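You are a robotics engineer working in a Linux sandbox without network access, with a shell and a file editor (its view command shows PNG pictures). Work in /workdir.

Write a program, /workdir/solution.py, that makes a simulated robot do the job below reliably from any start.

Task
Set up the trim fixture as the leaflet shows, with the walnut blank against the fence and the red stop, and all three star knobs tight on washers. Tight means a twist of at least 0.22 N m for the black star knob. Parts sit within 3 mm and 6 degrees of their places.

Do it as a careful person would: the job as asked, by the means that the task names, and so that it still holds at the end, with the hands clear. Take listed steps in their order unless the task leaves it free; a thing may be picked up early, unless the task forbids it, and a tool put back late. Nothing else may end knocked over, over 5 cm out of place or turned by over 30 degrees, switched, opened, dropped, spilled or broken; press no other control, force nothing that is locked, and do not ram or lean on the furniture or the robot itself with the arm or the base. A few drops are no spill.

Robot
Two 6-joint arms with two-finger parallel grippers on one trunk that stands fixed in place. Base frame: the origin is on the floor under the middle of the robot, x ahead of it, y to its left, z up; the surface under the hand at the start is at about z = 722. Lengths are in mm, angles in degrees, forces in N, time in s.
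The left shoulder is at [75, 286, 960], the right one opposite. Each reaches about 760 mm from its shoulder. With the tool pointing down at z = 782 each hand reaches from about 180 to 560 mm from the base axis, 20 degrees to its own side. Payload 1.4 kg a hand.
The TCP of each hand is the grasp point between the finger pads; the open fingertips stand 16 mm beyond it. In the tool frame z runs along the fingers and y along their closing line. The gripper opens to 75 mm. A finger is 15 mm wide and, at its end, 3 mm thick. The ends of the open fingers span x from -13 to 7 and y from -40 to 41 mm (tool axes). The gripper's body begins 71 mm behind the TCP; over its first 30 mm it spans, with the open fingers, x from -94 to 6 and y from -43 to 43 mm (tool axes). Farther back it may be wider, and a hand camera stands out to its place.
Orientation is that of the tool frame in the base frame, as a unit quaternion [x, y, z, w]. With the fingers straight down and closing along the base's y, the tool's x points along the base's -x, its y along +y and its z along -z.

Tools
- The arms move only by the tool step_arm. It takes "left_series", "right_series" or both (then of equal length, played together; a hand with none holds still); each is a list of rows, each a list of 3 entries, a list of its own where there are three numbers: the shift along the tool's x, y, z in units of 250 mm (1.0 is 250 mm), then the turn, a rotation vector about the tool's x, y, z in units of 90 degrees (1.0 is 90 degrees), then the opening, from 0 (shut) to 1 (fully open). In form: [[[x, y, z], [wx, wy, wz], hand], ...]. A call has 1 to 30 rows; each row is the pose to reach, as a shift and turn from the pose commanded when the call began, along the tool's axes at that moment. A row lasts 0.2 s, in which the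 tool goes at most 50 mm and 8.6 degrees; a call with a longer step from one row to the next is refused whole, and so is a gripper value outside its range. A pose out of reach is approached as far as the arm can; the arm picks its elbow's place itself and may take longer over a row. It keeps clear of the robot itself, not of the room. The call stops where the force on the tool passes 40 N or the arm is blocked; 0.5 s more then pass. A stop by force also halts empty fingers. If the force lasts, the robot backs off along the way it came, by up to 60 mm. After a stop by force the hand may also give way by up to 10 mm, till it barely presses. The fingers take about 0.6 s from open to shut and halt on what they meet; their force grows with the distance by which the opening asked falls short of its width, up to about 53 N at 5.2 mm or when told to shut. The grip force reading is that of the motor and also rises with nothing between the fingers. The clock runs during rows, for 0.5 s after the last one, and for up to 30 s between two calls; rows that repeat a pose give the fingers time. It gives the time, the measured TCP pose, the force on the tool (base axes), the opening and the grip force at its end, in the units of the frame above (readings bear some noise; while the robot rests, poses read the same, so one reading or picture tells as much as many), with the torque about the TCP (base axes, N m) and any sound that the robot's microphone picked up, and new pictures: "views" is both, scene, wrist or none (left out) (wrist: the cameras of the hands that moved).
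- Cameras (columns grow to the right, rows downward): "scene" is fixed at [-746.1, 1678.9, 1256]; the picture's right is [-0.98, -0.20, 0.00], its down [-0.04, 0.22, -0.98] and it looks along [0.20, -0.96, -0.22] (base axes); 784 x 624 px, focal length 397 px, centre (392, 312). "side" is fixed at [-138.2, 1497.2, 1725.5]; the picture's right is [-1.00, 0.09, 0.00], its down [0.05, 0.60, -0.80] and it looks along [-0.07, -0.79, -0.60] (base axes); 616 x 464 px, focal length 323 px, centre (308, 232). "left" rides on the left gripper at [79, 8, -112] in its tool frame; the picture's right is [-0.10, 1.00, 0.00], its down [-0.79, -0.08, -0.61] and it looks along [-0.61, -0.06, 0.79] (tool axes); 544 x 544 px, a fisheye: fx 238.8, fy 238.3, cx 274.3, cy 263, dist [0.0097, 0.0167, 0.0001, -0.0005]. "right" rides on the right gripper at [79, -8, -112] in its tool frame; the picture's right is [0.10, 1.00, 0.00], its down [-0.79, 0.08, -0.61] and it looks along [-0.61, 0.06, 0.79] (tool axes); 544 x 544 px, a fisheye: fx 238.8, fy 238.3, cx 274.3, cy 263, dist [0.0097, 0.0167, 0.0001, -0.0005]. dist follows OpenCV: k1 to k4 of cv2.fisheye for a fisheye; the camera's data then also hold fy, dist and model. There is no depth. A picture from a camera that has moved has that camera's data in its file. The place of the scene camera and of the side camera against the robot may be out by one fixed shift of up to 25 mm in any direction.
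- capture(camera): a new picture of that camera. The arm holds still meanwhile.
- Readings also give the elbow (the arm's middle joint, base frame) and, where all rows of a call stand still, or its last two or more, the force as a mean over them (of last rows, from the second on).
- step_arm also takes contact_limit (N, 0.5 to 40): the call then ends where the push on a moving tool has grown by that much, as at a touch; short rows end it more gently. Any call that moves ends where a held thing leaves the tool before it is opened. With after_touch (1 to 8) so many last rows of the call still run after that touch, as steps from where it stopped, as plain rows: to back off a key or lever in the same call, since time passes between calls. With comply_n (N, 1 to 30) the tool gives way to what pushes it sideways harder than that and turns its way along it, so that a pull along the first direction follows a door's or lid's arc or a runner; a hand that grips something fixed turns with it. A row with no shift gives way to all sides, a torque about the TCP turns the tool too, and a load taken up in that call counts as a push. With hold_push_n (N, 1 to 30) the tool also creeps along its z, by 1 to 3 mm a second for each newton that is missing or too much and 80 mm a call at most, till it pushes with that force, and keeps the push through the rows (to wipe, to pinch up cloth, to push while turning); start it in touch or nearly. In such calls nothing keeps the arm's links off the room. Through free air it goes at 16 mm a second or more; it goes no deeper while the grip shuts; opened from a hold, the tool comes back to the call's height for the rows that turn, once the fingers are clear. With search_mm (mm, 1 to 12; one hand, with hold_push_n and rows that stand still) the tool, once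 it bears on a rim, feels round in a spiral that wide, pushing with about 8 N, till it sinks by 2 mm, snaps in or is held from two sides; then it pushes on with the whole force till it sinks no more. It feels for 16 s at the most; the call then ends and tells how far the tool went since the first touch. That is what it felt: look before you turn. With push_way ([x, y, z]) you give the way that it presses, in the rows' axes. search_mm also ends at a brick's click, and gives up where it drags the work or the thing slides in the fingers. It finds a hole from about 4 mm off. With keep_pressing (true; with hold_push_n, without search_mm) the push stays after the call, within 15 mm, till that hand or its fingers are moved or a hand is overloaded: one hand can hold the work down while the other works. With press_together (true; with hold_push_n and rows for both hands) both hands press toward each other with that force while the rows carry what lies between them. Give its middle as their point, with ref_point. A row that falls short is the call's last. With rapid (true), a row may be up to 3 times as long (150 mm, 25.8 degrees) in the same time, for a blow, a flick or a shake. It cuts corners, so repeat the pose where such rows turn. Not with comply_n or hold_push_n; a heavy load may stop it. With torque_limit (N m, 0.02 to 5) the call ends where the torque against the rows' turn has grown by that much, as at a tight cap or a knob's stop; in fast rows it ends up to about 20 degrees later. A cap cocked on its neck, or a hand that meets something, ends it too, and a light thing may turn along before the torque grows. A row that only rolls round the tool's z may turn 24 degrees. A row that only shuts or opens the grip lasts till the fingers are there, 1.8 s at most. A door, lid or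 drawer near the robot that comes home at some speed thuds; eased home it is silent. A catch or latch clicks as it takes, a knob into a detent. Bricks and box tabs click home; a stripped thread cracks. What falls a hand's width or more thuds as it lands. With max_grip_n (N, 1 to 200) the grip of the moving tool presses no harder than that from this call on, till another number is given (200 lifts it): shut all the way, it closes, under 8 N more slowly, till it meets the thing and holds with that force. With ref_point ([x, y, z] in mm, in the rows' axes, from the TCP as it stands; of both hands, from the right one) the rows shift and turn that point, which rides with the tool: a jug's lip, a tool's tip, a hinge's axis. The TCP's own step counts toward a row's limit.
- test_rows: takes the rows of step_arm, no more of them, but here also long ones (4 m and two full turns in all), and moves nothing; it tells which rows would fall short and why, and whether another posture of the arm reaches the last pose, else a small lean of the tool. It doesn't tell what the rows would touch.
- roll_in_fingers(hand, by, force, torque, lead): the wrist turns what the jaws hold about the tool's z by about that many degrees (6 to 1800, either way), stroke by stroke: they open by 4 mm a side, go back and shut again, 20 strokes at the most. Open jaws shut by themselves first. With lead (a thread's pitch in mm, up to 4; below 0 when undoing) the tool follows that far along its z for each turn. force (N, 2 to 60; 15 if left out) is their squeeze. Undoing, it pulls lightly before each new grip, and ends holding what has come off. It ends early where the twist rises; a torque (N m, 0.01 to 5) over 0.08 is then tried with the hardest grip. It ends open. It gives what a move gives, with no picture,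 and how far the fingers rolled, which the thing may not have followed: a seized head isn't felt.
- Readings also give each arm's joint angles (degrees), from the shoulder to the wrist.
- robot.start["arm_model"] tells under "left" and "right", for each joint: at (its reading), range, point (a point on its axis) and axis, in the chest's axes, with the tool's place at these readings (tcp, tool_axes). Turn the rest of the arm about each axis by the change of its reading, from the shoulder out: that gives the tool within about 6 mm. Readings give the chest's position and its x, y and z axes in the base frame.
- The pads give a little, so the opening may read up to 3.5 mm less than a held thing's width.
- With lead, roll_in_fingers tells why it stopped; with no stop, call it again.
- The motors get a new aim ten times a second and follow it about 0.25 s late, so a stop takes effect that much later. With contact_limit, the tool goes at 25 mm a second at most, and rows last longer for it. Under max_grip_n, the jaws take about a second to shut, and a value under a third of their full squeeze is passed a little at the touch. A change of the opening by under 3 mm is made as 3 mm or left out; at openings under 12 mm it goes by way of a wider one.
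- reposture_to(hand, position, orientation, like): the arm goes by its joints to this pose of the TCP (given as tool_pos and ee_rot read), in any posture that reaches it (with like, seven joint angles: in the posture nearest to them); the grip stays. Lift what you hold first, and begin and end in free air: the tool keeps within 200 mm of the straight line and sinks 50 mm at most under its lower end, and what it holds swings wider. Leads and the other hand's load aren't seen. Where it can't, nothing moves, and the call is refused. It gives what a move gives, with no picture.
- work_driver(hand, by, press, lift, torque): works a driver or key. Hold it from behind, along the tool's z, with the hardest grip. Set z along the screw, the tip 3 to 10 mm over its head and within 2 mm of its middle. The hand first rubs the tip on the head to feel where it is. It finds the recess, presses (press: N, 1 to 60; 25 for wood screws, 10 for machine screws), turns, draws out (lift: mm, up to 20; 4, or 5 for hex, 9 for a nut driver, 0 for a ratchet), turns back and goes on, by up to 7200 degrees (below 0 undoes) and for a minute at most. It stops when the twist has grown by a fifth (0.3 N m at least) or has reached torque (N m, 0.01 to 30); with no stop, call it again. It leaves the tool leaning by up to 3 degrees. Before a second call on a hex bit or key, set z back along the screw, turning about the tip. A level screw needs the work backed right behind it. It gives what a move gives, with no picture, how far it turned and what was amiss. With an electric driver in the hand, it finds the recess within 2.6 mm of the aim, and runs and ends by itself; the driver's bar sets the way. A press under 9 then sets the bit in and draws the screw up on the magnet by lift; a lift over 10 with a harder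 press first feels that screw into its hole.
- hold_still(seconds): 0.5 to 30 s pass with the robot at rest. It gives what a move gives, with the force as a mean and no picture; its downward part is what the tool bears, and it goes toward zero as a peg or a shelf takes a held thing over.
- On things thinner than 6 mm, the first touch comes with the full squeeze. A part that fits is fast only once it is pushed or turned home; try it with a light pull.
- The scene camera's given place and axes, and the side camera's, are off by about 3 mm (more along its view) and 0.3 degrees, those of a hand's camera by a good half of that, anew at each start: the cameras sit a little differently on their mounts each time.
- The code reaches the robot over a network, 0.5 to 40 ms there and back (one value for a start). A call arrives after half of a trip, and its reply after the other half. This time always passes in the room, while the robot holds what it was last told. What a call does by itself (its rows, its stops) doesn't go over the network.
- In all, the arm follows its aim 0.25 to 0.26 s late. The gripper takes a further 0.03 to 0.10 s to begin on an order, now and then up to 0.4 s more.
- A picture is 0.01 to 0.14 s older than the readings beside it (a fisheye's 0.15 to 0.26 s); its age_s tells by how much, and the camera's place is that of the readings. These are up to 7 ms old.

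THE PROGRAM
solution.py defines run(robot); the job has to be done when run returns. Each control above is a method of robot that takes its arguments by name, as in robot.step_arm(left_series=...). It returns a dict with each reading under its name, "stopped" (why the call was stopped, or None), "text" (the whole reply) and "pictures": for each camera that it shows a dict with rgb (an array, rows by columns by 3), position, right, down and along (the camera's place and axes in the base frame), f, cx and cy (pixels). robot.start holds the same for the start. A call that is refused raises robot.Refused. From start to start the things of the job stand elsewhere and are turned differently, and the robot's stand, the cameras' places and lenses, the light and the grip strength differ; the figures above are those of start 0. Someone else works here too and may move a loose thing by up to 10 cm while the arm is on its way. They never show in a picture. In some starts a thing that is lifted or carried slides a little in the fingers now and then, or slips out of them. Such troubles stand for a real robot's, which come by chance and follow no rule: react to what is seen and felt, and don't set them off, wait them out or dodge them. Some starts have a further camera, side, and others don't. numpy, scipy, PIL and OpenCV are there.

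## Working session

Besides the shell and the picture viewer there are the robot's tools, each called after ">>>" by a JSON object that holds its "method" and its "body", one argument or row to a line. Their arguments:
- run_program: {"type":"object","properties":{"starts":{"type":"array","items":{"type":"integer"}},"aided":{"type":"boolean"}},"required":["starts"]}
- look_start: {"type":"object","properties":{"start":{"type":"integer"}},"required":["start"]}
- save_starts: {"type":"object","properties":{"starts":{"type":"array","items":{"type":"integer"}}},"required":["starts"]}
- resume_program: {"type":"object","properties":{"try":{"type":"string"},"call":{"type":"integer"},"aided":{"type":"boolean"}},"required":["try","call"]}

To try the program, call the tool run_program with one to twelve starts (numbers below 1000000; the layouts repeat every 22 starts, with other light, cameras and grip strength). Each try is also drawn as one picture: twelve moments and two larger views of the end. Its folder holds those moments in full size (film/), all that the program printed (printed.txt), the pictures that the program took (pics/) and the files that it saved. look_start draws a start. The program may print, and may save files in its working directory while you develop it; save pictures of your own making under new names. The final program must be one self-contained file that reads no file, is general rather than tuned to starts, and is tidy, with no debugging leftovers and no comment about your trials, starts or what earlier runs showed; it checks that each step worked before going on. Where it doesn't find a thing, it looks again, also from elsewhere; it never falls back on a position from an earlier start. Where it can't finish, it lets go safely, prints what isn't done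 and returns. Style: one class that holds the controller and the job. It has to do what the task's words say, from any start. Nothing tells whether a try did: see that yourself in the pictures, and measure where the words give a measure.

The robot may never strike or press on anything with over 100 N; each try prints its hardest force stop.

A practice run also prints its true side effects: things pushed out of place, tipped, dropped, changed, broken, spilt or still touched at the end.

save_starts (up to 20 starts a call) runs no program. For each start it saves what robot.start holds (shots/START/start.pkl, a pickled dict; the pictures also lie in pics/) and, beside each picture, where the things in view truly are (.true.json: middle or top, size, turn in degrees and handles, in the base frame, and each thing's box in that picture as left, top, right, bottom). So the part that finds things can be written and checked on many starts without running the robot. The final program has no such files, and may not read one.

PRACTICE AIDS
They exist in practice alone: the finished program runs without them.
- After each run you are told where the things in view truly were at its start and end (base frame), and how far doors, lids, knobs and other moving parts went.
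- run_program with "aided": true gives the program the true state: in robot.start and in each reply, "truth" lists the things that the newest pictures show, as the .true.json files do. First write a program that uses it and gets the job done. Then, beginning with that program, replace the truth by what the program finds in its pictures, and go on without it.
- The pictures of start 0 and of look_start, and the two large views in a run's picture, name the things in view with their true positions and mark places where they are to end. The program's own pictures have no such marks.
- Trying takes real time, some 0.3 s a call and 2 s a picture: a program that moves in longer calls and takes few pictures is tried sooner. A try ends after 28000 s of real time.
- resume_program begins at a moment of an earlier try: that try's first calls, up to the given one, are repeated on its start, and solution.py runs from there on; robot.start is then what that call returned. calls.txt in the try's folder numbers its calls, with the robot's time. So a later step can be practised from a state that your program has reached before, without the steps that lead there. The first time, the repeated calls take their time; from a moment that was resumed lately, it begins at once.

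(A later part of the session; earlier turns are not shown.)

View /workdir/runs/002_start1/pics/000_scene.png

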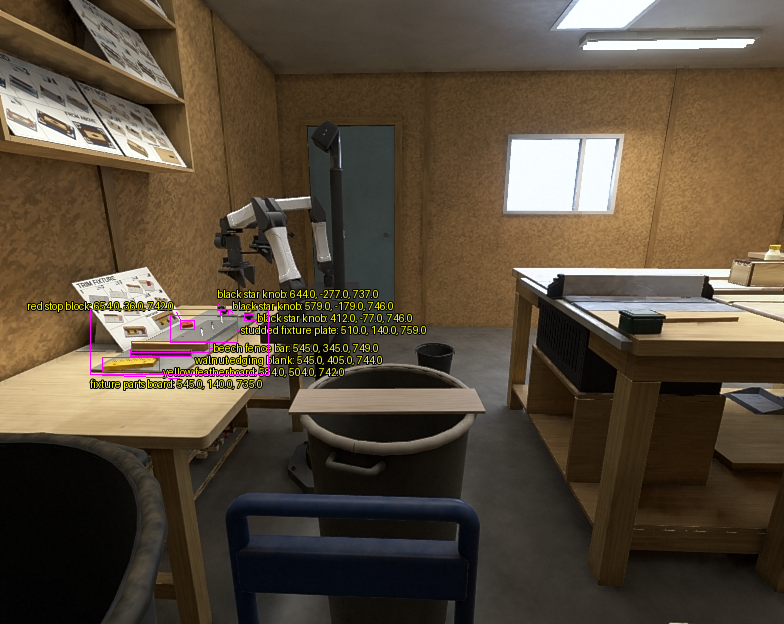

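```bash
cd /workdir; cat > tab.py <<'E'
import json,glob,pickle,sys
for s in range(22):
    th={}
    for f in glob.glob(f'shots/{s}/pics/*.true.json'):
        for t in json.load(open(f))['things']:
            th[(t['name'],tuple(t['centre']))]=t
    if not th: continue
    d=pickle.load(open(f'shots/{s}/start.pkl','rb'))
    print('== start',s,d['left_tool_pos'],d['right_tool_pos'],d['chest position'],d['chest axes'],list(d['pictures']))
    for k in sorted(th):
        t=th[k]; print('   ',t['name'],t['centre'],t['size'],t['yaw'],t['tilt'],t['foot_top_z'],{a:b for a,b in t.items() if a not in('name','centre','size','yaw','tilt','foot_top_z','box')})
E
python3 tab.py
```

```text
== start 0 [263.4, 64.4, 1008.6] [335.3, -207.4, 954.2] [0.0, -0.1, 959.9] [[1.0, 0.0, 0.0], [0.0, 1.0, 0.0], [0.0, 0.0, 1.0]] ['scene', 'right', 'left', 'side']
    beech fence bar [545.0, 345.0, 749.0] [280.0, 30.0, 30.0] 0.0 0 [734.0, 764.0] {}
    black star knob [443.0, -48.0, 746.0] [40.0, 35.0, 24.0] -74.0 0 [734.0, 758.0] {}
    black star knob [530.0, -195.0, 746.0] [40.0, 35.0, 24.0] 0.0 0 [734.0, 758.0] {}
    black star knob [558.0, -314.0, 734.0] [40.0, 35.0, 24.0] -119.0 180 [722.0, 746.0] {}
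    brass dowel pin [460.0, -227.0, 759.0] [10.0, 10.0, 50.0] -90.0 0 [734.0, 784.0] {}
    brass dowel pin [460.0, -183.0, 759.0] [10.0, 10.0, 50.0] -90.0 0 [734.0, 784.0] {}
    fixture parts board [545.0, 140.0, 735.0] [800.0, 320.0, 26.0] -90.0 0 [722.0, 748.0] {}
    red stop block [631.0, -106.0, 742.0] [44.0, 70.0, 16.0] -156.0 0 [734.0, 750.0] {}
    studded fixture plate [510.0, 140.0, 759.0] [300.0, 140.0, 50.0] -90.0 0 [734.0, 784.0] {}
    thick steel washer [460.0, -122.0, 743.0] [24.0, 23.0, 3.0] -90.0 0 [742.0, 745.0] {}
    thick steel washer [515.0, -122.0, 743.0] [24.0, 23.0, 3.0] -90.0 0 [742.0, 745.0] {}
    thick steel washer [570.0, -122.0, 743.0] [24.0, 23.0, 3.0] -90.0 0 [742.0, 745.0] {}
    walnut edging blank [600.0, 418.0, 744.0] [220.0, 12.0, 20.0] -178.0 0 [734.0, 754.0] {}
    yellow featherboard [592.0, 501.0, 742.0] [150.0, 59.0, 16.0] -158.0 0 [734.0, 750.0] {}
== start 1 [313.0, 112.0, 954.5] [295.1, -151.7, 1016.5] [0.0, 0.0, 960.1] [[1.0, 0.0, 0.0], [0.0, 1.0, 0.0], [0.0, 0.0, 1.0]] ['scene', 'right', 'left', 'side']
    beech fence bar [545.0, 345.0, 749.0] [280.0, 30.0, 30.0] 0.0 0 [734.0, 764.0] {}
    black star knob [412.0, -77.0, 746.0] [40.0, 35.0, 24.0] -177.0 0 [734.0, 758.0] {}
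    black star knob [579.0, -179.0, 746.0] [40.0, 35.0, 24.0] 58.0 0 [734.0, 758.0] {}
    black star knob [644.0, -277.0, 737.0] [40.0, 35.0, 24.0] 152.0 53 [709.0, 765.0] {}
    brass dowel pin [460.0, -227.0, 759.0] [10.0, 10.0, 50.0] -90.0 0 [734.0, 784.0] {}
    brass dowel pin [460.0, -183.0, 759.0] [10.0, 10.0, 50.0] -90.0 0 [734.0, 784.0] {}
    fixture parts board [545.0, 140.0, 735.0] [800.0, 320.0, 26.0] -90.0 0 [722.0, 748.0] {}
    red stop block [654.0, 36.0, 742.0] [44.0, 70.0, 16.0] -144.0 0 [734.0, 750.0] {}
    studded fixture plate [510.0, 140.0, 759.0] [300.0, 140.0, 50.0] -90.0 0 [734.0, 784.0] {}
    thick steel washer [460.0, -122.0, 743.0] [24.0, 23.0, 3.0] -90.0 0 [742.0, 745.0] {}
    thick steel washer [515.0, -122.0, 743.0] [24.0, 23.0, 3.0] -90.0 0 [742.0, 745.0] {}
    thick steel washer [570.0, -122.0, 743.0] [24.0, 23.0, 3.0] -90.0 0 [742.0, 745.0] {}
    walnut edging blank [545.0, 405.0, 744.0] [220.0, 12.0, 20.0] 0.0 0 [734.0, 754.0] {}
    yellow featherboard [584.0, 504.0, 742.0] [150.0, 59.0, 16.0] -165.0 0 [734.0, 750.0] {}
== start 2 [271.0, 449.6, 999.9] [338.3, -202.1, 981.8] [0.1, 0.2, 959.9] [[1.0, 0.0, 0.0], [0.0, 1.0, 0.0], [0.0, 0.0, 1.0]] ['scene', 'right', 'left', 'side']
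    beech fence bar [545.0, 345.0, 749.0] [280.0, 30.0, 30.0] 0.0 0 [734.0, 764.0] {}
    black star knob [367.0, -89.0, 739.0] [40.0, 35.0, 24.0] 119.0 90 [713.0, 766.0] {}
    black star knob [539.0, -278.0, 737.0] [40.0, 35.0, 24.0] -157.0 53 [709.0, 765.0] {}
    black star knob [636.0, -159.0, 746.0] [40.0, 35.0, 24.0] 132.0 0 [734.0, 758.0] {}
    brass dowel pin [460.0, -227.0, 759.0] [10.0, 10.0, 50.0] -90.0 0 [734.0, 784.0] {}
    brass dowel pin [460.0, -183.0, 759.0] [10.0, 10.0, 50.0] -90.0 0 [734.0, 784.0] {}
    red stop block [687.0, 90.0, 742.0] [44.0, 70.0, 16.0] 179.0 0 [734.0, 750.0] {}
    thick steel washer [460.0, -122.0, 743.0] [24.0, 23.0, 3.0] -90.0 0 [742.0, 745.0] {}
    thick steel washer [515.0, -122.0, 743.0] [24.0, 23.0, 3.0] -90.0 0 [742.0, 745.0] {}
    thick steel washer [570.0, -122.0, 743.0] [24.0, 23.0, 3.0] -90.0 0 [742.0, 745.0] {}
    walnut edging blank [545.0, 405.0, 744.0] [220.0, 12.0, 20.0] 0.0 0 [734.0, 754.0] {}
    yellow featherboard [572.0, 527.0, 742.0] [150.0, 59.0, 16.0] -136.0 0 [734.0, 750.0] {}
== start 3 [359.4, 167.1, 954.9] [289.8, -164.1, 985.5] [0.1, -0.1, 960.1] [[1.0, 0.0, 0.0], [0.0, 1.0, 0.0], [0.0, 0.0, 1.0]] ['scene', 'right', 'left', 'side']
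    beech fence bar [545.0, 345.0, 749.0] [280.0, 30.0, 30.0] 0.0 0 [734.0, 764.0] {}
    black star knob [370.0, -90.0, 737.0] [40.0, 35.0, 24.0] 34.0 53 [709.0, 765.0] {}
    black star knob [579.0, -271.0, 735.0] [40.0, 35.0, 24.0] 163.0 6 [721.0, 749.0] {}
    black star knob [605.0, -195.0, 746.0] [40.0, 35.0, 24.0] 0.0 0 [734.0, 758.0] {}
    brass dowel pin [460.0, -227.0, 759.0] [10.0, 10.0, 50.0] -90.0 0 [734.0, 784.0] {}
    brass dowel pin [460.0, -183.0, 759.0] [10.0, 10.0, 50.0] -90.0 0 [734.0, 784.0] {}
    fixture parts board [545.0, 140.0, 735.0] [800.0, 320.0, 26.0] -90.0 0 [722.0, 748.0] {}
    red stop block [658.0, 142.0, 742.0] [44.0, 70.0, 16.0] 87.0 0 [734.0, 750.0] {}
    studded fixture plate [510.0, 140.0, 759.0] [300.0, 140.0, 50.0] -90.0 0 [734.0, 784.0] {}
    thick steel washer [460.0, -122.0, 743.0] [24.0, 23.0, 3.0] -90.0 0 [742.0, 745.0] {}
    thick steel washer [515.0, -122.0, 743.0] [24.0, 23.0, 3.0] -90.0 0 [742.0, 745.0] {}
    thick steel washer [570.0, -122.0, 743.0] [24.0, 23.0, 3.0] -90.0 0 [742.0, 745.0] {}
    walnut edging blank [590.0, 398.0, 744.0] [220.0, 12.0, 20.0] -3.0 0 [734.0, 754.0] {}
    yellow featherboard [626.0, 514.0, 742.0] [150.0, 59.0, 16.0] -107.0 0 [734.0, 750.0] {}
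== start 4 [305.3, 138.8, 1011.1] [353.5, -173.4, 954.3] [0.0, -0.1, 960.0] [[1.0, 0.0, 0.0], [0.0, 1.0, 0.0], [0.0, 0.0, 1.0]] ['scene', 'right', 'left', 'side']
    beech fence bar [545.0, 345.0, 749.0] [280.0, 30.0, 30.0] 0.0 0 [734.0, 764.0] {}
    black star knob [424.0, -76.0, 746.0] [40.0, 35.0, 24.0] 94.0 0 [734.0, 758.0] {}
    black star knob [595.0, -246.0, 746.0] [40.0, 35.0, 24.0] -171.0 0 [734.0, 758.0] {}
    black star knob [645.0, -183.0, 746.0] [40.0, 35.0, 24.0] -172.0 0 [734.0, 758.0] {}
    brass dowel pin [460.0, -227.0, 759.0] [10.0, 10.0, 50.0] -90.0 0 [734.0, 784.0] {}
    brass dowel pin [460.0, -183.0, 759.0] [10.0, 10.0, 50.0] -90.0 0 [734.0, 784.0] {}
    fixture parts board [545.0, 140.0, 735.0] [800.0, 320.0, 26.0] -90.0 0 [722.0, 748.0] {}
    red stop block [665.0, 79.0, 742.0] [44.0, 70.0, 16.0] -173.0 0 [734.0, 750.0] {}
    studded fixture plate [510.0, 140.0, 759.0] [300.0, 140.0, 50.0] -90.0 0 [734.0, 784.0] {}
    thick steel washer [460.0, -122.0, 743.0] [24.0, 23.0, 3.0] -90.0 0 [742.0, 745.0] {}
    thick steel washer [515.0, -122.0, 743.0] [24.0, 23.0, 3.0] -90.0 0 [742.0, 745.0] {}
    thick steel washer [570.0, -122.0, 743.0] [24.0, 23.0, 3.0] -90.0 0 [742.0, 745.0] {}
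    walnut edging blank [545.0, 405.0, 744.0] [220.0, 12.0, 20.0] 0.0 0 [734.0, 754.0] {}
    yellow featherboard [620.0, 503.0, 742.0] [150.0, 59.0, 16.0] -76.0 0 [734.0, 750.0] {}
== start 5 [270.7, 32.7, 955.2] [312.2, -280.2, 953.3] [0.1, -0.1, 959.9] [[1.0, 0.0, 0.0], [0.0, 1.0, 0.0], [0.0, 0.0, 1.0]] ['scene', 'right', 'left', 'side']
    beech fence bar [545.0, 245.0, 749.0] [280.0, 30.0, 30.0] 0.0 0 [734.0, 764.0] {}
    black star knob [365.0, -151.0, 739.0] [40.0, 35.0, 24.0] 80.0 90 [713.0, 766.0] {}
    black star knob [532.0, -315.0, 746.0] [40.0, 35.0, 24.0] -86.0 0 [734.0, 758.0] {}
    black star knob [642.0, -278.0, 746.0] [40.0, 35.0, 24.0] 6.0 0 [734.0, 758.0] {}
    brass dowel pin [460.0, -327.0, 759.0] [10.0, 10.0, 50.0] -90.0 0 [734.0, 784.0] {}
    brass dowel pin [460.0, -283.0, 759.0] [10.0, 10.0, 50.0] -90.0 0 [734.0, 784.0] {}
    fixture parts board [545.0, 40.0, 735.0] [800.0, 320.0, 26.0] -90.0 0 [722.0, 748.0] {}
    red stop block [606.0, -156.0, 742.0] [44.0, 70.0, 16.0] 84.0 0 [734.0, 750.0] {}
    studded fixture plate [510.0, 40.0, 759.0] [300.0, 140.0, 50.0] -90.0 0 [734.0, 784.0] {}
    thick steel washer [460.0, -222.0, 743.0] [24.0, 23.0, 3.0] -90.0 0 [742.0, 745.0] {}
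    thick steel washer [515.0, -222.0, 743.0] [24.0, 23.0, 3.0] -90.0 0 [742.0, 745.0] {}
    thick steel washer [570.0, -222.0, 743.0] [24.0, 23.0, 3.0] -90.0 0 [742.0, 745.0] {}
    walnut edging blank [545.0, 305.0, 744.0] [220.0, 12.0, 20.0] 0.0 0 [734.0, 754.0] {}
    yellow featherboard [630.0, 413.0, 742.0] [150.0, 59.0, 16.0] -59.0 0 [734.0, 750.0] {}
== start 6 [294.4, 157.0, 1006.9] [282.1, -426.5, 972.4] [-0.2, 0.1, 959.8] [[1.0, 0.0, 0.0], [0.0, 1.0, 0.0], [0.0, 0.0, 1.0]] ['scene', 'right', 'left', 'side']
    beech fence bar [545.0, 445.0, 749.0] [280.0, 30.0, 30.0] 0.0 0 [734.0, 764.0] {}
    black star knob [390.0, 32.0, 746.0] [40.0, 35.0, 24.0] -84.0 0 [734.0, 758.0] {}
    black star knob [514.0, -146.0, 746.0] [40.0, 35.0, 24.0] -154.0 0 [734.0, 758.0] {}
    black star knob [618.0, -116.0, 746.0] [40.0, 35.0, 24.0] 124.0 0 [734.0, 758.0] {}
    brass dowel pin [460.0, -127.0, 759.0] [10.0, 10.0, 50.0] -90.0 0 [734.0, 784.0] {}
    brass dowel pin [460.0, -83.0, 759.0] [10.0, 10.0, 50.0] -90.0 0 [734.0, 784.0] {}
    fixture parts board [545.0, 240.0, 735.0] [800.0, 320.0, 26.0] -90.0 0 [722.0, 748.0] {}
    red stop block [621.0, 218.0, 742.0] [44.0, 70.0, 16.0] 0.0 0 [734.0, 750.0] {}
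    studded fixture plate [510.0, 240.0, 759.0] [300.0, 140.0, 50.0] -90.0 0 [734.0, 784.0] {}
    thick steel washer [460.0, -22.0, 743.0] [24.0, 23.0, 3.0] -90.0 0 [742.0, 745.0] {}
    thick steel washer [515.0, -22.0, 743.0] [24.0, 23.0, 3.0] -90.0 0 [742.0, 745.0] {}
    thick steel washer [570.0, -22.0, 743.0] [24.0, 23.0, 3.0] -90.0 0 [742.0, 745.0] {}
    walnut edging blank [545.0, 505.0, 744.0] [220.0, 12.0, 20.0] 0.0 0 [734.0, 754.0] {}
    yellow featherboard [598.0, 618.0, 742.0] [150.0, 59.0, 16.0] 75.0 0 [734.0, 750.0] {}
== start 7 [268.3, 46.7, 954.8] [301.2, -258.6, 976.1] [-0.1, 0.1, 960.0] [[1.0, 0.0, 0.0], [0.0, 1.0, 0.0], [0.0, 0.0, 1.0]] ['scene', 'right', 'left', 'side']
    beech fence bar [535.0, 302.0, 749.0] [280.0, 30.0, 30.0] 177.0 0 [734.0, 764.0] {}
    black star knob [387.0, -112.0, 746.0] [40.0, 35.0, 24.0] -99.0 0 [734.0, 758.0] {}
    black star knob [530.0, -245.0, 746.0] [40.0, 35.0, 24.0] 0.0 0 [734.0, 758.0] {}
    black star knob [599.0, -272.0, 746.0] [40.0, 35.0, 24.0] 127.0 0 [734.0, 758.0] {}
    brass dowel pin [460.0, -277.0, 759.0] [10.0, 10.0, 50.0] -90.0 0 [734.0, 784.0] {}
    brass dowel pin [460.0, -233.0, 759.0] [10.0, 10.0, 50.0] -90.0 0 [734.0, 784.0] {}
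    fixture parts board [545.0, 90.0, 735.0] [800.0, 320.0, 26.0] -90.0 0 [722.0, 748.0] {}
    red stop block [663.0, -144.0, 742.0] [44.0, 70.0, 16.0] 56.0 0 [734.0, 750.0] {}
    studded fixture plate [510.0, 90.0, 759.0] [300.0, 140.0, 50.0] -90.0 0 [734.0, 784.0] {}
    thick steel washer [460.0, -172.0, 743.0] [24.0, 23.0, 3.0] -90.0 0 [742.0, 745.0] {}
    thick steel washer [515.0, -172.0, 743.0] [24.0, 23.0, 3.0] -90.0 0 [742.0, 745.0] {}
    thick steel washer [570.0, -172.0, 743.0] [24.0, 23.0, 3.0] -90.0 0 [742.0, 745.0] {}
    walnut edging blank [545.0, 355.0, 744.0] [220.0, 12.0, 20.0] 0.0 0 [734.0, 754.0] {}
    yellow featherboard [511.0, 474.0, 742.0] [150.0, 59.0, 16.0] -36.0 0 [734.0, 750.0] {}
== start 8 [265.1, 56.1, 982.1] [357.2, -223.4, 953.4] [0.1, 0.2, 959.9] [[1.0, 0.0, 0.0], [0.0, 1.0, 0.0], [0.0, 0.0, 1.0]] ['scene', 'right', 'left', 'side']
    beech fence bar [545.0, 345.0, 749.0] [280.0, 30.0, 30.0] 0.0 0 [734.0, 764.0] {}
    black star knob [372.0, -69.0, 735.0] [40.0, 35.0, 24.0] -25.0 5 [721.0, 749.0] {}
    black star knob [510.0, -236.0, 746.0] [40.0, 35.0, 24.0] 60.0 0 [734.0, 758.0] {}
    black star knob [596.0, -243.0, 746.0] [40.0, 35.0, 24.0] -169.0 0 [734.0, 758.0] {}
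    brass dowel pin [460.0, -227.0, 759.0] [10.0, 10.0, 50.0] -90.0 0 [734.0, 784.0] {}
    brass dowel pin [460.0, -183.0, 759.0] [10.0, 10.0, 50.0] -90.0 0 [734.0, 784.0] {}
    fixture parts board [545.0, 140.0, 735.0] [800.0, 320.0, 26.0] -90.0 0 [722.0, 748.0] {}
    red stop block [655.0, 4.0, 742.0] [44.0, 70.0, 16.0] 142.0 0 [734.0, 750.0] {}
    studded fixture plate [510.0, 140.0, 759.0] [300.0, 140.0, 50.0] -90.0 0 [734.0, 784.0] {}
    thick steel washer [460.0, -122.0, 743.0] [24.0, 23.0, 3.0] -90.0 0 [742.0, 745.0] {}
    thick steel washer [515.0, -122.0, 743.0] [24.0, 23.0, 3.0] -90.0 0 [742.0, 745.0] {}
    thick steel washer [570.0, -122.0, 743.0] [24.0, 23.0, 3.0] -90.0 0 [742.0, 745.0] {}
    walnut edging blank [545.0, 405.0, 744.0] [220.0, 12.0, 20.0] 0.0 0 [734.0, 754.0] {}
    yellow featherboard [605.0, 546.0, 741.0] [150.0, 59.0, 16.0] 48.0 9 [722.0, 761.0] {}
== start 9 [306.1, 128.9, 975.8] [295.2, -155.6, 990.5] [-0.2, 0.2, 960.0] [[1.0, 0.0, 0.0], [0.0, 1.0, 0.0], [0.0, 0.0, 1.0]] ['scene', 'right', 'left', 'side']
    beech fence bar [545.0, 395.0, 749.0] [280.0, 30.0, 30.0] 0.0 0 [734.0, 764.0] {}
    black star knob [394.0, -44.0, 746.0] [40.0, 35.0, 24.0] -88.0 0 [734.0, 758.0] {}
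    black star knob [551.0, -204.0, 746.0] [40.0, 35.0, 24.0] -44.0 0 [734.0, 758.0] {}
    black star knob [638.0, -88.0, 746.0] [40.0, 35.0, 24.0] -24.0 0 [734.0, 758.0] {}
    brass dowel pin [460.0, -177.0, 759.0] [10.0, 10.0, 50.0] -90.0 0 [734.0, 784.0] {}
    brass dowel pin [460.0, -133.0, 759.0] [10.0, 10.0, 50.0] -90.0 0 [734.0, 784.0] {}
    fixture parts board [545.0, 190.0, 735.0] [800.0, 320.0, 26.0] -90.0 0 [722.0, 748.0] {}
    red stop block [678.0, -9.0, 742.0] [44.0, 70.0, 16.0] -16.0 0 [734.0, 750.0] {}
    studded fixture plate [510.0, 190.0, 759.0] [300.0, 140.0, 50.0] -90.0 0 [734.0, 784.0] {}
    thick steel washer [460.0, -72.0, 743.0] [24.0, 23.0, 3.0] -90.0 0 [742.0, 745.0] {}
    thick steel washer [515.0, -72.0, 743.0] [24.0, 23.0, 3.0] -90.0 0 [742.0, 745.0] {}
    thick steel washer [570.0, -72.0, 743.0] [24.0, 23.0, 3.0] -90.0 0 [742.0, 745.0] {}
    walnut edging blank [545.0, 455.0, 744.0] [220.0, 12.0, 20.0] 0.0 0 [734.0, 754.0] {}
    yellow featherboard [640.0, 524.0, 742.0] [150.0, 59.0, 16.0] -176.0 0 [734.0, 750.0] {}
== start 10 [276.4, 443.5, 984.6] [248.1, -479.8, 997.3] [0.1, -0.1, 960.0] [[1.0, 0.0, 0.0], [0.0, 1.0, 0.0], [0.0, 0.0, 1.0]] ['scene', 'right', 'left', 'side']
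    beech fence bar [545.0, 345.0, 749.0] [280.0, 30.0, 30.0] 0.0 0 [734.0, 764.0] {}
    black star knob [386.0, -91.0, 746.0] [40.0, 35.0, 24.0] 43.0 0 [734.0, 758.0] {}
    black star knob [530.0, -195.0, 746.0] [40.0, 35.0, 24.0] 0.0 0 [734.0, 758.0] {}
    black star knob [587.0, -259.0, 746.0] [40.0, 35.0, 24.0] -46.0 0 [734.0, 758.0] {}
    brass dowel pin [460.0, -227.0, 759.0] [10.0, 10.0, 50.0] -90.0 0 [734.0, 784.0] {}
    brass dowel pin [460.0, -183.0, 759.0] [10.0, 10.0, 50.0] -90.0 0 [734.0, 784.0] {}
    red stop block [657.0, 37.0, 742.0] [44.0, 70.0, 16.0] -83.0 0 [734.0, 750.0] {}
    thick steel washer [460.0, -122.0, 743.0] [24.0, 23.0, 3.0] -90.0 0 [742.0, 745.0] {}
    thick steel washer [515.0, -122.0, 743.0] [24.0, 23.0, 3.0] -90.0 0 [742.0, 745.0] {}
    thick steel washer [570.0, -122.0, 743.0] [24.0, 23.0, 3.0] -90.0 0 [742.0, 745.0] {}
    walnut edging blank [545.0, 405.0, 744.0] [220.0, 12.0, 20.0] 0.0 0 [734.0, 754.0] {}
    yellow featherboard [507.0, 512.0, 742.0] [150.0, 59.0, 16.0] -47.0 0 [734.0, 750.0] {}
== start 11 [355.1, 170.9, 954.3] [315.3, -532.6, 955.8] [0.0, -0.2, 960.0] [[1.0, 0.0, 0.0], [0.0, 1.0, 0.0], [0.0, 0.0, 1.0]] ['scene', 'right', 'left', 'side']
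    beech fence bar [545.0, 345.0, 749.0] [280.0, 30.0, 30.0] 0.0 0 [734.0, 764.0] {}
    black star knob [418.0, -62.0, 746.0] [40.0, 35.0, 24.0] -100.0 0 [734.0, 758.0] {}
    black star knob [556.0, -272.0, 735.0] [40.0, 35.0, 24.0] -62.0 6 [720.0, 749.0] {}
    black star knob [625.0, -275.0, 737.0] [40.0, 35.0, 24.0] -6.0 53 [709.0, 765.0] {}
    brass dowel pin [460.0, -227.0, 759.0] [10.0, 10.0, 50.0] -90.0 0 [734.0, 784.0] {}
    brass dowel pin [460.0, -183.0, 759.0] [10.0, 10.0, 50.0] -90.0 0 [734.0, 784.0] {}
    fixture parts board [545.0, 140.0, 735.0] [800.0, 320.0, 26.0] -90.0 0 [722.0, 748.0] {}
    red stop block [680.0, 122.0, 742.0] [44.0, 70.0, 16.0] -169.0 0 [734.0, 750.0] {}
    studded fixture plate [510.0, 140.0, 759.0] [300.0, 140.0, 50.0] -90.0 0 [734.0, 784.0] {}
    thick steel washer [460.0, -122.0, 743.0] [24.0, 23.0, 3.0] -90.0 0 [742.0, 745.0] {}
    thick steel washer [515.0, -122.0, 743.0] [24.0, 23.0, 3.0] -90.0 0 [742.0, 745.0] {}
    thick steel washer [570.0, -122.0, 743.0] [24.0, 23.0, 3.0] -90.0 0 [742.0, 745.0] {}
    walnut edging blank [632.0, 408.0, 744.0] [220.0, 12.0, 20.0] 176.0 0 [734.0, 754.0] {}
    yellow featherboard [544.0, 529.0, 742.0] [150.0, 59.0, 16.0] -111.0 0 [734.0, 750.0] {}
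== start 12 [319.6, 98.1, 954.2] [326.4, -222.4, 986.4] [0.1, -0.1, 960.1] [[1.0, 0.0, 0.0], [0.0, 1.0, 0.0], [0.0, 0.0, 1.0]] ['scene', 'right', 'left', 'side']
    beech fence bar [545.0, 345.0, 749.0] [280.0, 30.0, 30.0] 0.0 0 [734.0, 764.0] {}
    black star knob [470.0, -65.0, 746.0] [40.0, 35.0, 24.0] 0.0 0 [734.0, 758.0] {}
    black star knob [516.0, -247.0, 746.0] [40.0, 35.0, 24.0] -72.0 0 [734.0, 758.0] {}
    black star knob [566.0, -190.0, 746.0] [40.0, 35.0, 24.0] -4.0 0 [734.0, 758.0] {}
    brass dowel pin [460.0, -227.0, 759.0] [10.0, 10.0, 50.0] -90.0 0 [734.0, 784.0] {}
    brass dowel pin [460.0, -183.0, 759.0] [10.0, 10.0, 50.0] -90.0 0 [734.0, 784.0] {}
    fixture parts board [545.0, 140.0, 735.0] [800.0, 320.0, 26.0] -90.0 0 [722.0, 748.0] {}
    red stop block [644.0, -69.0, 742.0] [44.0, 70.0, 16.0] -8.0 0 [734.0, 750.0] {}
    studded fixture plate [510.0, 140.0, 759.0] [300.0, 140.0, 50.0] -90.0 0 [734.0, 784.0] {}
    thick steel washer [460.0, -122.0, 743.0] [24.0, 23.0, 3.0] -90.0 0 [742.0, 745.0] {}
    thick steel washer [515.0, -122.0, 743.0] [24.0, 23.0, 3.0] -90.0 0 [742.0, 745.0] {}
    thick steel washer [570.0, -122.0, 743.0] [24.0, 23.0, 3.0] -90.0 0 [742.0, 745.0] {}
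    walnut edging blank [610.0, 393.0, 744.0] [220.0, 12.0, 20.0] -178.0 0 [734.0, 754.0] {}
    yellow featherboard [492.0, 544.0, 741.0] [150.0, 59.0, 16.0] 99.0 8 [722.0, 761.0] {}
== start 13 [289.5, 422.0, 1007.9] [304.8, -249.8, 983.6] [0.0, 0.2, 960.1] [[1.0, 0.0, 0.0], [0.0, 1.0, 0.0], [0.0, 0.0, 1.0]] ['scene', 'right', 'left', 'side']
    beech fence bar [545.0, 245.0, 749.0] [280.0, 30.0, 30.0] 0.0 0 [734.0, 764.0] {}
    black star knob [428.0, -157.0, 746.0] [40.0, 35.0, 24.0] 176.0 0 [734.0, 758.0] {}
    black star knob [507.0, -300.0, 746.0] [40.0, 35.0, 24.0] 21.0 0 [734.0, 758.0] {}
    black star knob [626.0, -339.0, 746.0] [40.0, 35.0, 24.0] 112.0 0 [734.0, 758.0] {}
    brass dowel pin [460.0, -327.0, 759.0] [10.0, 10.0, 50.0] -90.0 0 [734.0, 784.0] {}
    brass dowel pin [460.0, -283.0, 759.0] [10.0, 10.0, 50.0] -90.0 0 [734.0, 784.0] {}
    red stop block [639.0, 145.0, 742.0] [44.0, 70.0, 16.0] 108.0 0 [734.0, 750.0] {}
    studded fixture plate [510.0, 40.0, 759.0] [300.0, 140.0, 50.0] -90.0 0 [734.0, 784.0] {}
    thick steel washer [460.0, -222.0, 743.0] [24.0, 23.0, 3.0] -90.0 0 [742.0, 745.0] {}
    thick steel washer [515.0, -222.0, 743.0] [24.0, 23.0, 3.0] -90.0 0 [742.0, 745.0] {}
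    thick steel washer [570.0, -222.0, 743.0] [24.0, 23.0, 3.0] -90.0 0 [742.0, 745.0] {}
    walnut edging blank [614.0, 362.0, 744.0] [220.0, 12.0, 20.0] 0.0 0 [734.0, 754.0] {}
    yellow featherboard [480.0, 422.0, 742.0] [150.0, 59.0, 16.0] -9.0 0 [734.0, 750.0] {}
== start 14 [301.7, 139.6, 953.5] [315.3, -532.0, 955.9] [-0.2, -0.1, 960.1] [[1.0, 0.0, 0.0], [0.0, 1.0, 0.0], [0.0, 0.0, 1.0]] ['scene', 'right', 'left', 'side']
    beech fence bar [545.0, 345.0, 749.0] [280.0, 30.0, 30.0] 0.0 0 [734.0, 764.0] {}
    black star knob [366.0, -54.0, 737.0] [40.0, 35.0, 24.0] -138.0 53 [709.0, 765.0] {}
    black star knob [510.0, -195.0, 746.0] [40.0, 35.0, 24.0] 57.0 0 [734.0, 758.0] {}
    black star knob [629.0, -239.0, 746.0] [40.0, 35.0, 24.0] -25.0 0 [734.0, 758.0] {}
    brass dowel pin [460.0, -227.0, 759.0] [10.0, 10.0, 50.0] -90.0 0 [734.0, 784.0] {}
    brass dowel pin [460.0, -183.0, 759.0] [10.0, 10.0, 50.0] -90.0 0 [734.0, 784.0] {}
    fixture parts board [545.0, 140.0, 735.0] [800.0, 320.0, 26.0] -90.0 0 [722.0, 748.0] {}
    red stop block [652.0, 124.0, 742.0] [44.0, 70.0, 16.0] -71.0 0 [734.0, 750.0] {}
    studded fixture plate [510.0, 140.0, 759.0] [300.0, 140.0, 50.0] -90.0 0 [734.0, 784.0] {}
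    thick steel washer [460.0, -122.0, 743.0] [24.0, 23.0, 3.0] -90.0 0 [742.0, 745.0] {}
    thick steel washer [515.0, -122.0, 743.0] [24.0, 23.0, 3.0] -90.0 0 [742.0, 745.0] {}
    thick steel washer [570.0, -122.0, 743.0] [24.0, 23.0, 3.0] -90.0 0 [742.0, 745.0] {}
    walnut edging blank [545.0, 405.0, 744.0] [220.0, 12.0, 20.0] 0.0 0 [734.0, 754.0] {}
    yellow featherboard [501.0, 533.0, 742.0] [150.0, 59.0, 16.0] -105.0 0 [734.0, 750.0] {}
== start 15 [269.9, 42.2, 954.9] [333.5, -215.5, 983.7] [-0.0, -0.2, 959.8] [[1.0, 0.0, 0.0], [0.0, 1.0, 0.0], [0.0, 0.0, 1.0]] ['scene', 'right', 'left', 'side']
    beech fence bar [545.0, 295.0, 749.0] [280.0, 30.0, 30.0] 0.0 0 [734.0, 764.0] {}
    black star knob [499.0, -107.0, 746.0] [40.0, 35.0, 24.0] -66.0 0 [734.0, 758.0] {}
    black star knob [538.0, -231.0, 746.0] [40.0, 35.0, 24.0] -27.0 0 [734.0, 758.0] {}
    black star knob [607.0, -275.0, 746.0] [40.0, 35.0, 24.0] -54.0 0 [734.0, 758.0] {}
    brass dowel pin [460.0, -277.0, 759.0] [10.0, 10.0, 50.0] -90.0 0 [734.0, 784.0] {}
    brass dowel pin [460.0, -233.0, 759.0] [10.0, 10.0, 50.0] -90.0 0 [734.0, 784.0] {}
    fixture parts board [545.0, 90.0, 735.0] [800.0, 320.0, 26.0] -90.0 0 [722.0, 748.0] {}
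    red stop block [647.0, 6.0, 742.0] [44.0, 70.0, 16.0] 51.0 0 [734.0, 750.0] {}
    studded fixture plate [510.0, 90.0, 759.0] [300.0, 140.0, 50.0] -90.0 0 [734.0, 784.0] {}
    thick steel washer [460.0, -172.0, 743.0] [24.0, 23.0, 3.0] -90.0 0 [742.0, 745.0] {}
    thick steel washer [515.0, -172.0, 743.0] [24.0, 23.0, 3.0] -90.0 0 [742.0, 745.0] {}
    thick steel washer [570.0, -172.0, 743.0] [24.0, 23.0, 3.0] -90.0 0 [742.0, 745.0] {}
    walnut edging blank [545.0, 355.0, 744.0] [220.0, 12.0, 20.0] 0.0 0 [734.0, 754.0] {}
    yellow featherboard [589.0, 457.0, 742.0] [150.0, 59.0, 16.0] 55.0 0 [734.0, 750.0] {}
== start 16 [265.5, 454.8, 978.9] [354.8, -170.4, 953.7] [0.2, -0.0, 959.9] [[1.0, 0.0, 0.0], [0.0, 1.0, 0.0], [0.0, 0.0, 1.0]] ['scene', 'right', 'left', 'side']
    beech fence bar [545.0, 345.0, 749.0] [280.0, 30.0, 30.0] 0.0 0 [734.0, 764.0] {}
    black star knob [470.0, -65.0, 746.0] [40.0, 35.0, 24.0] 0.0 0 [734.0, 758.0] {}
    black star knob [549.0, -244.0, 746.0] [40.0, 35.0, 24.0] -63.0 0 [734.0, 758.0] {}
    black star knob [620.0, -170.0, 746.0] [40.0, 35.0, 24.0] 36.0 0 [734.0, 758.0] {}
    brass dowel pin [460.0, -227.0, 759.0] [10.0, 10.0, 50.0] -90.0 0 [734.0, 784.0] {}
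    brass dowel pin [460.0, -183.0, 759.0] [10.0, 10.0, 50.0] -90.0 0 [734.0, 784.0] {}
    fixture parts board [545.0, 140.0, 735.0] [800.0, 320.0, 26.0] -90.0 0 [722.0, 748.0] {}
    red stop block [649.0, 162.0, 742.0] [44.0, 70.0, 16.0] -143.0 0 [734.0, 750.0] {}
    studded fixture plate [510.0, 140.0, 759.0] [300.0, 140.0, 50.0] -90.0 0 [734.0, 784.0] {}
    thick steel washer [460.0, -122.0, 743.0] [24.0, 23.0, 3.0] -90.0 0 [742.0, 745.0] {}
    thick steel washer [515.0, -122.0, 743.0] [24.0, 23.0, 3.0] -90.0 0 [742.0, 745.0] {}
    thick steel washer [570.0, -122.0, 743.0] [24.0, 23.0, 3.0] -90.0 0 [742.0, 745.0] {}
    walnut edging blank [545.0, 405.0, 744.0] [220.0, 12.0, 20.0] 0.0 0 [734.0, 754.0] {}
    yellow featherboard [575.0, 512.0, 742.0] [150.0, 59.0, 16.0] -35.0 0 [734.0, 750.0] {}
== start 17 [287.1, 171.3, 986.8] [263.4, -81.5, 1013.1] [0.1, 0.0, 959.8] [[1.0, 0.0, 0.0], [0.0, 1.0, 0.0], [0.0, 0.0, 1.0]] ['scene', 'right', 'left', 'side']
    beech fence bar [545.0, 445.0, 749.0] [280.0, 30.0, 30.0] 0.0 0 [734.0, 764.0] {}
    black star knob [362.0, -3.0, 734.0] [40.0, 35.0, 24.0] 30.0 0 [722.0, 746.0] {}
    black star knob [507.0, -147.0, 746.0] [40.0, 35.0, 24.0] 66.0 0 [734.0, 758.0] {}
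    black star knob [620.0, -117.0, 746.0] [40.0, 35.0, 24.0] -59.0 0 [734.0, 758.0] {}
    brass dowel pin [460.0, -127.0, 759.0] [10.0, 10.0, 50.0] -90.0 0 [734.0, 784.0] {}
    brass dowel pin [460.0, -83.0, 759.0] [10.0, 10.0, 50.0] -90.0 0 [734.0, 784.0] {}
    fixture parts board [545.0, 240.0, 735.0] [800.0, 320.0, 26.0] -90.0 0 [722.0, 748.0] {}
    red stop block [688.0, -31.0, 742.0] [44.0, 70.0, 16.0] 118.0 0 [734.0, 750.0] {}
    studded fixture plate [510.0, 240.0, 759.0] [300.0, 140.0, 50.0] -90.0 0 [734.0, 784.0] {}
    thick steel washer [460.0, -22.0, 743.0] [24.0, 23.0, 3.0] -90.0 0 [742.0, 745.0] {}
    thick steel washer [515.0, -22.0, 743.0] [24.0, 23.0, 3.0] -90.0 0 [742.0, 745.0] {}
    thick steel washer [570.0, -22.0, 743.0] [24.0, 23.0, 3.0] -90.0 0 [742.0, 745.0] {}
    walnut edging blank [545.0, 505.0, 744.0] [220.0, 12.0, 20.0] 0.0 0 [734.0, 754.0] {}
    yellow featherboard [473.0, 613.0, 742.0] [150.0, 59.0, 16.0] -139.0 0 [734.0, 750.0] {}
== start 18 [274.3, 442.2, 995.6] [249.3, -481.6, 1022.6] [0.1, -0.0, 959.9] [[1.0, 0.0, 0.0], [0.0, 1.0, 0.0], [0.0, 0.0, 1.0]] ['scene', 'right', 'left', 'side']
    beech fence bar [545.0, 345.0, 749.0] [280.0, 30.0, 30.0] 0.0 0 [734.0, 764.0] {}
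    black star knob [405.0, -85.0, 746.0] [40.0, 35.0, 24.0] 93.0 0 [734.0, 758.0] {}
    black star knob [566.0, -229.0, 746.0] [40.0, 35.0, 24.0] 24.0 0 [734.0, 758.0] {}
    black star knob [628.0, -282.0, 739.0] [40.0, 35.0, 24.0] -11.0 90 [713.0, 766.0] {}
    brass dowel pin [460.0, -227.0, 759.0] [10.0, 10.0, 50.0] -90.0 0 [734.0, 784.0] {}
    brass dowel pin [460.0, -183.0, 759.0] [10.0, 10.0, 50.0] -90.0 0 [734.0, 784.0] {}
    red stop block [655.0, 25.0, 742.0] [44.0, 70.0, 16.0] -118.0 0 [734.0, 750.0] {}
    thick steel washer [460.0, -122.0, 743.0] [24.0, 23.0, 3.0] -90.0 0 [742.0, 745.0] {}
    thick steel washer [515.0, -122.0, 743.0] [24.0, 23.0, 3.0] -90.0 0 [742.0, 745.0] {}
    thick steel washer [570.0, -122.0, 743.0] [24.0, 23.0, 3.0] -90.0 0 [742.0, 745.0] {}
    walnut edging blank [569.0, 418.0, 744.0] [220.0, 12.0, 20.0] 9.0 0 [734.0, 754.0] {}
    yellow featherboard [512.0, 538.0, 742.0] [150.0, 59.0, 16.0] 26.0 0 [734.0, 750.0] {}
== start 19 [304.5, 134.7, 953.4] [270.5, -453.9, 1010.5] [-0.0, 0.1, 960.1] [[1.0, 0.0, 0.0], [0.0, 1.0, 0.0], [0.0, 0.0, 1.0]] ['scene', 'right', 'left', 'side']
    beech fence bar [542.0, 380.0, 749.0] [280.0, 30.0, 30.0] 2.0 0 [734.0, 764.0] {}
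    black star knob [421.0, -7.0, 746.0] [40.0, 35.0, 24.0] -12.0 0 [734.0, 758.0] {}
    black star knob [551.0, -170.0, 746.0] [40.0, 35.0, 24.0] 61.0 0 [734.0, 758.0] {}
    black star knob [638.0, -104.0, 746.0] [40.0, 35.0, 24.0] -25.0 0 [734.0, 758.0] {}
    brass dowel pin [460.0, -177.0, 759.0] [10.0, 10.0, 50.0] -90.0 0 [734.0, 784.0] {}
    brass dowel pin [460.0, -133.0, 759.0] [10.0, 10.0, 50.0] -90.0 0 [734.0, 784.0] {}
    fixture parts board [545.0, 190.0, 735.0] [800.0, 320.0, 26.0] -90.0 0 [722.0, 748.0] {}
    red stop block [663.0, 129.0, 742.0] [44.0, 70.0, 16.0] -36.0 0 [734.0, 750.0] {}
    studded fixture plate [510.0, 190.0, 759.0] [300.0, 140.0, 50.0] -90.0 0 [734.0, 784.0] {}
    thick steel washer [460.0, -72.0, 743.0] [24.0, 23.0, 3.0] -90.0 0 [742.0, 745.0] {}
    thick steel washer [515.0, -72.0, 743.0] [24.0, 23.0, 3.0] -90.0 0 [742.0, 745.0] {}
    thick steel washer [570.0, -72.0, 743.0] [24.0, 23.0, 3.0] -90.0 0 [742.0, 745.0] {}
    walnut edging blank [545.0, 455.0, 744.0] [220.0, 12.0, 20.0] 0.0 0 [734.0, 754.0] {}
    yellow featherboard [578.0, 599.0, 740.0] [150.0, 59.0, 16.0] 172.0 15 [722.0, 758.0] {}
```

>>> {"method": "save_starts", "body": {
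  "starts": [20,21,22,23]
}}

```text
shots/20: start.pkl, pics/000_scene.true.json, pics/000_right.true.json, pics/000_left.true.json, pics/000_side.true.json
shots/21: start.pkl, pics/000_scene.true.json, pics/000_right.true.json, pics/000_left.true.json, pics/000_side.true.json
shots/22: start.pkl, pics/000_scene.true.json, pics/000_right.true.json, pics/000_left.true.json, pics/000_side.true.json
shots/23: start.pkl, pics/000_scene.true.json, pics/000_right.true.json, pics/000_left.true.json, pics/000_side.true.json
```

```bash
cd /workdir; python3 tab.py | tail -32; ls shots/0/pics; python3 -c "
from PIL import Image
im=Image.open('shots/0/pics/000_scene.png').crop((40,250,280,400)).resize((1440,900),Image.LANCZOS); im.save('/tmp/a.png')
im=Image.open('shots/0/pics/000_right.png').resize((1088,1088),Image.LANCZOS); im.save('/tmp/b.png')
"; diff <(python3 -c "print(open('shots/0/pics/000_right.true.json').read())") <(python3 -c "print(open('shots/22/pics/000_right.true.json').read())") | cut -c1-900
```

```text
    thick steel washer [515.0, -72.0, 743.0] [24.0, 23.0, 3.0] -90.0 0 [742.0, 745.0] {}
    thick steel washer [570.0, -72.0, 743.0] [24.0, 23.0, 3.0] -90.0 0 [742.0, 745.0] {}
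    walnut edging blank [545.0, 455.0, 744.0] [220.0, 12.0, 20.0] 0.0 0 [734.0, 754.0] {}
    yellow featherboard [578.0, 599.0, 740.0] [150.0, 59.0, 16.0] 172.0 15 [722.0, 758.0] {}
== start 20 [349.8, 485.2, 955.2] [353.5, -174.0, 953.6] [-0.0, 0.0, 960.1] [[1.0, 0.0, 0.0], [0.0, 1.0, 0.0], [0.0, 0.0, 1.0]] ['scene', 'right', 'left', 'side']
    beech fence bar [545.0, 345.0, 749.0] [280.0, 30.0, 30.0] 0.0 0 [734.0, 764.0] {}
    black star knob [394.0, -99.0, 746.0] [40.0, 35.0, 24.0] 33.0 0 [734.0, 758.0] {}
    black star knob [536.0, -282.0, 739.0] [40.0, 35.0, 24.0] 141.0 90 [722.0, 757.0] {}
    black star knob [578.0, -195.0, 746.0] [40.0, 35.0, 24.0] 68.0 0 [734.0, 758.0] {}
    brass dowel pin [460.0, -227.0, 759.0] [10.0, 10.0, 50.0] -90.0 0 [734.0, 784.0] {}
    brass dowel pin [460.0, -183.0, 759.0] [10.0, 10.0, 50.0] -90.0 0 [734.0, 784.0] {}
    fixture parts board [545.0, 140.0, 735.0] [800.0, 320.0, 26.0] -90.0 0 [722.0, 748.0] {}
    red stop block [637.0, -48.0, 742.0] [44.0, 70.0, 16.0] 52.0 0 [734.0, 750.0] {}
    studded fixture plate [510.0, 140.0, 759.0] [300.0, 140.0, 50.0] -90.0 0 [734.0, 784.0] {}
    thick steel washer [460.0, -122.0, 743.0] [24.0, 23.0, 3.0] -90.0 0 [742.0, 745.0] {}
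    thick steel washer [515.0, -122.0, 743.0] [24.0, 23.0, 3.0] -90.0 0 [742.0, 745.0] {}
    thick steel washer [570.0, -122.0, 743.0] [24.0, 23.0, 3.0] -90.0 0 [742.0, 745.0] {}
    walnut edging blank [502.0, 387.0, 744.0] [220.0, 12.0, 20.0] 176.0 0 [734.0, 754.0] {}
    yellow featherboard [547.0, 548.0, 741.0] [150.0, 59.0, 16.0] -59.0 9 [720.0, 761.0] {}
== start 21 [275.7, 440.0, 987.6] [280.7, -179.4, 1001.3] [-0.1, 0.0, 959.9] [[1.0, 0.0, 0.0], [0.0, 1.0, 0.0], [0.0, 0.0, 1.0]] ['scene', 'right', 'left', 'side']
    beech fence bar [545.0, 345.0, 749.0] [280.0, 30.0, 30.0] 0.0 0 [734.0, 764.0] {}
    black star knob [470.0, -65.0, 746.0] [40.0, 35.0, 24.0] 0.0 0 [734.0, 758.0] {}
    black star knob [530.0, -195.0, 746.0] [40.0, 35.0, 24.0] 0.0 0 [734.0, 758.0] {}
    black star knob [631.0, -171.0, 746.0] [40.0, 35.0, 24.0] 23.0 0 [734.0, 758.0] {}
    brass dowel pin [460.0, -227.0, 759.0] [10.0, 10.0, 50.0] -90.0 0 [734.0, 784.0] {}
    brass dowel pin [460.0, -183.0, 759.0] [10.0, 10.0, 50.0] -90.0 0 [734.0, 784.0] {}
    red stop block [656.0, -26.0, 742.0] [44.0, 70.0, 16.0] 37.0 0 [734.0, 750.0] {}
    thick steel washer [460.0, -122.0, 743.0] [24.0, 23.0, 3.0] -90.0 0 [742.0, 745.0] {}
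    thick steel washer [515.0, -122.0, 743.0] [24.0, 23.0, 3.0] -90.0 0 [742.0, 745.0] {}
    thick steel washer [570.0, -122.0, 743.0] [24.0, 23.0, 3.0] -90.0 0 [742.0, 745.0] {}
    walnut edging blank [545.0, 405.0, 744.0] [220.0, 12.0, 20.0] 0.0 0 [734.0, 754.0] {}
    yellow featherboard [507.0, 518.0, 742.0] [150.0, 59.0, 16.0] 104.0 0 [734.0, 750.0] {}
000_left.json
000_left.png
000_left.true.json
000_right.json
000_right.png
000_right.true.json
000_scene.json
000_scene.png
000_scene.true.json
000_side.json
000_side.png
000_side.true.json
1c1
< {"time_s": 0.0, "things": [{"name": "brass dowel pin", "centre": [460.0, -183.0, 759.0], "size": [10.0, 10.0, 50.0], "yaw": -90.0, "tilt": 0, "foot_top_z": [734.0, 784.0], "box": [274, 247, 282, 264]}, {"name": "brass dowel pin", "centre": [460.0, -227.0, 759.0], "size": [10.0, 10.0, 50.0], "yaw": -90.0, "tilt": 0, "foot_top_z": [734.0, 784.0], "box": [246, 243, 253, 262]}, {"name": "beech fence bar", "centre": [545.0, 345.0, 749.0], "size": [280.0, 30.0, 30.0], "yaw": 0.0, "tilt": 0, "foot_top_z": [734.0, 764.0], "box": [436, 254, 505, 343]}, {"name": "red stop block", "centre": [631.0, -106.0, 742.0], "size": [44.0, 70.0, 16.0], "yaw": -156.0, "tilt": 0, "foot_top_z": [734.0, 750.0], "box": [282, 308, 318, 332]}, {"name": "walnut edging blank", "centre": [600.0, 418.0, 744.0], "size": [220.0, 12.0, 20.0], "yaw": -178.0, "tilt": 0, "foot_top_z": [734.0, 754.0], "box": [450, 284, 496, 
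---
> {"time_s": 0.0, "things": [{"name": "brass dowel pin", "centre": [460.0, -183.0, 759.0], "size": [10.0, 10.0, 50.0], "yaw": -90.0, "tilt": 0, "foot_top_z": [734.0, 784.0], "box": [281, 253, 288, 271]}, {"name": "brass dowel pin", "centre": [460.0, -227.0, 759.0], "size": [10.0, 10.0, 50.0], "yaw": -90.0, "tilt": 0, "foot_top_z": [734.0, 784.0], "box": [252, 249, 259, 268]}, {"name": "beech fence bar", "centre": [545.0, 345.0, 749.0], "size": [280.0, 30.0, 30.0], "yaw": 0.0, "tilt": 0, "foot_top_z": [734.0, 764.0], "box": [437, 259, 505, 344]}, {"name": "red stop block", "centre": [631.0, -106.0, 742.0], "size": [44.0, 70.0, 16.0], "yaw": -156.0, "tilt": 0, "foot_top_z": [734.0, 750.0], "box": [286, 312, 323, 337]}, {"name": "walnut edging blank", "centre": [600.0, 418.0, 744.0], "size": [220.0, 12.0, 20.0], "yaw": -178.0, "tilt": 0, "foot_top_z": [734.0, 754.0], "box": [451, 287, 497, 
```

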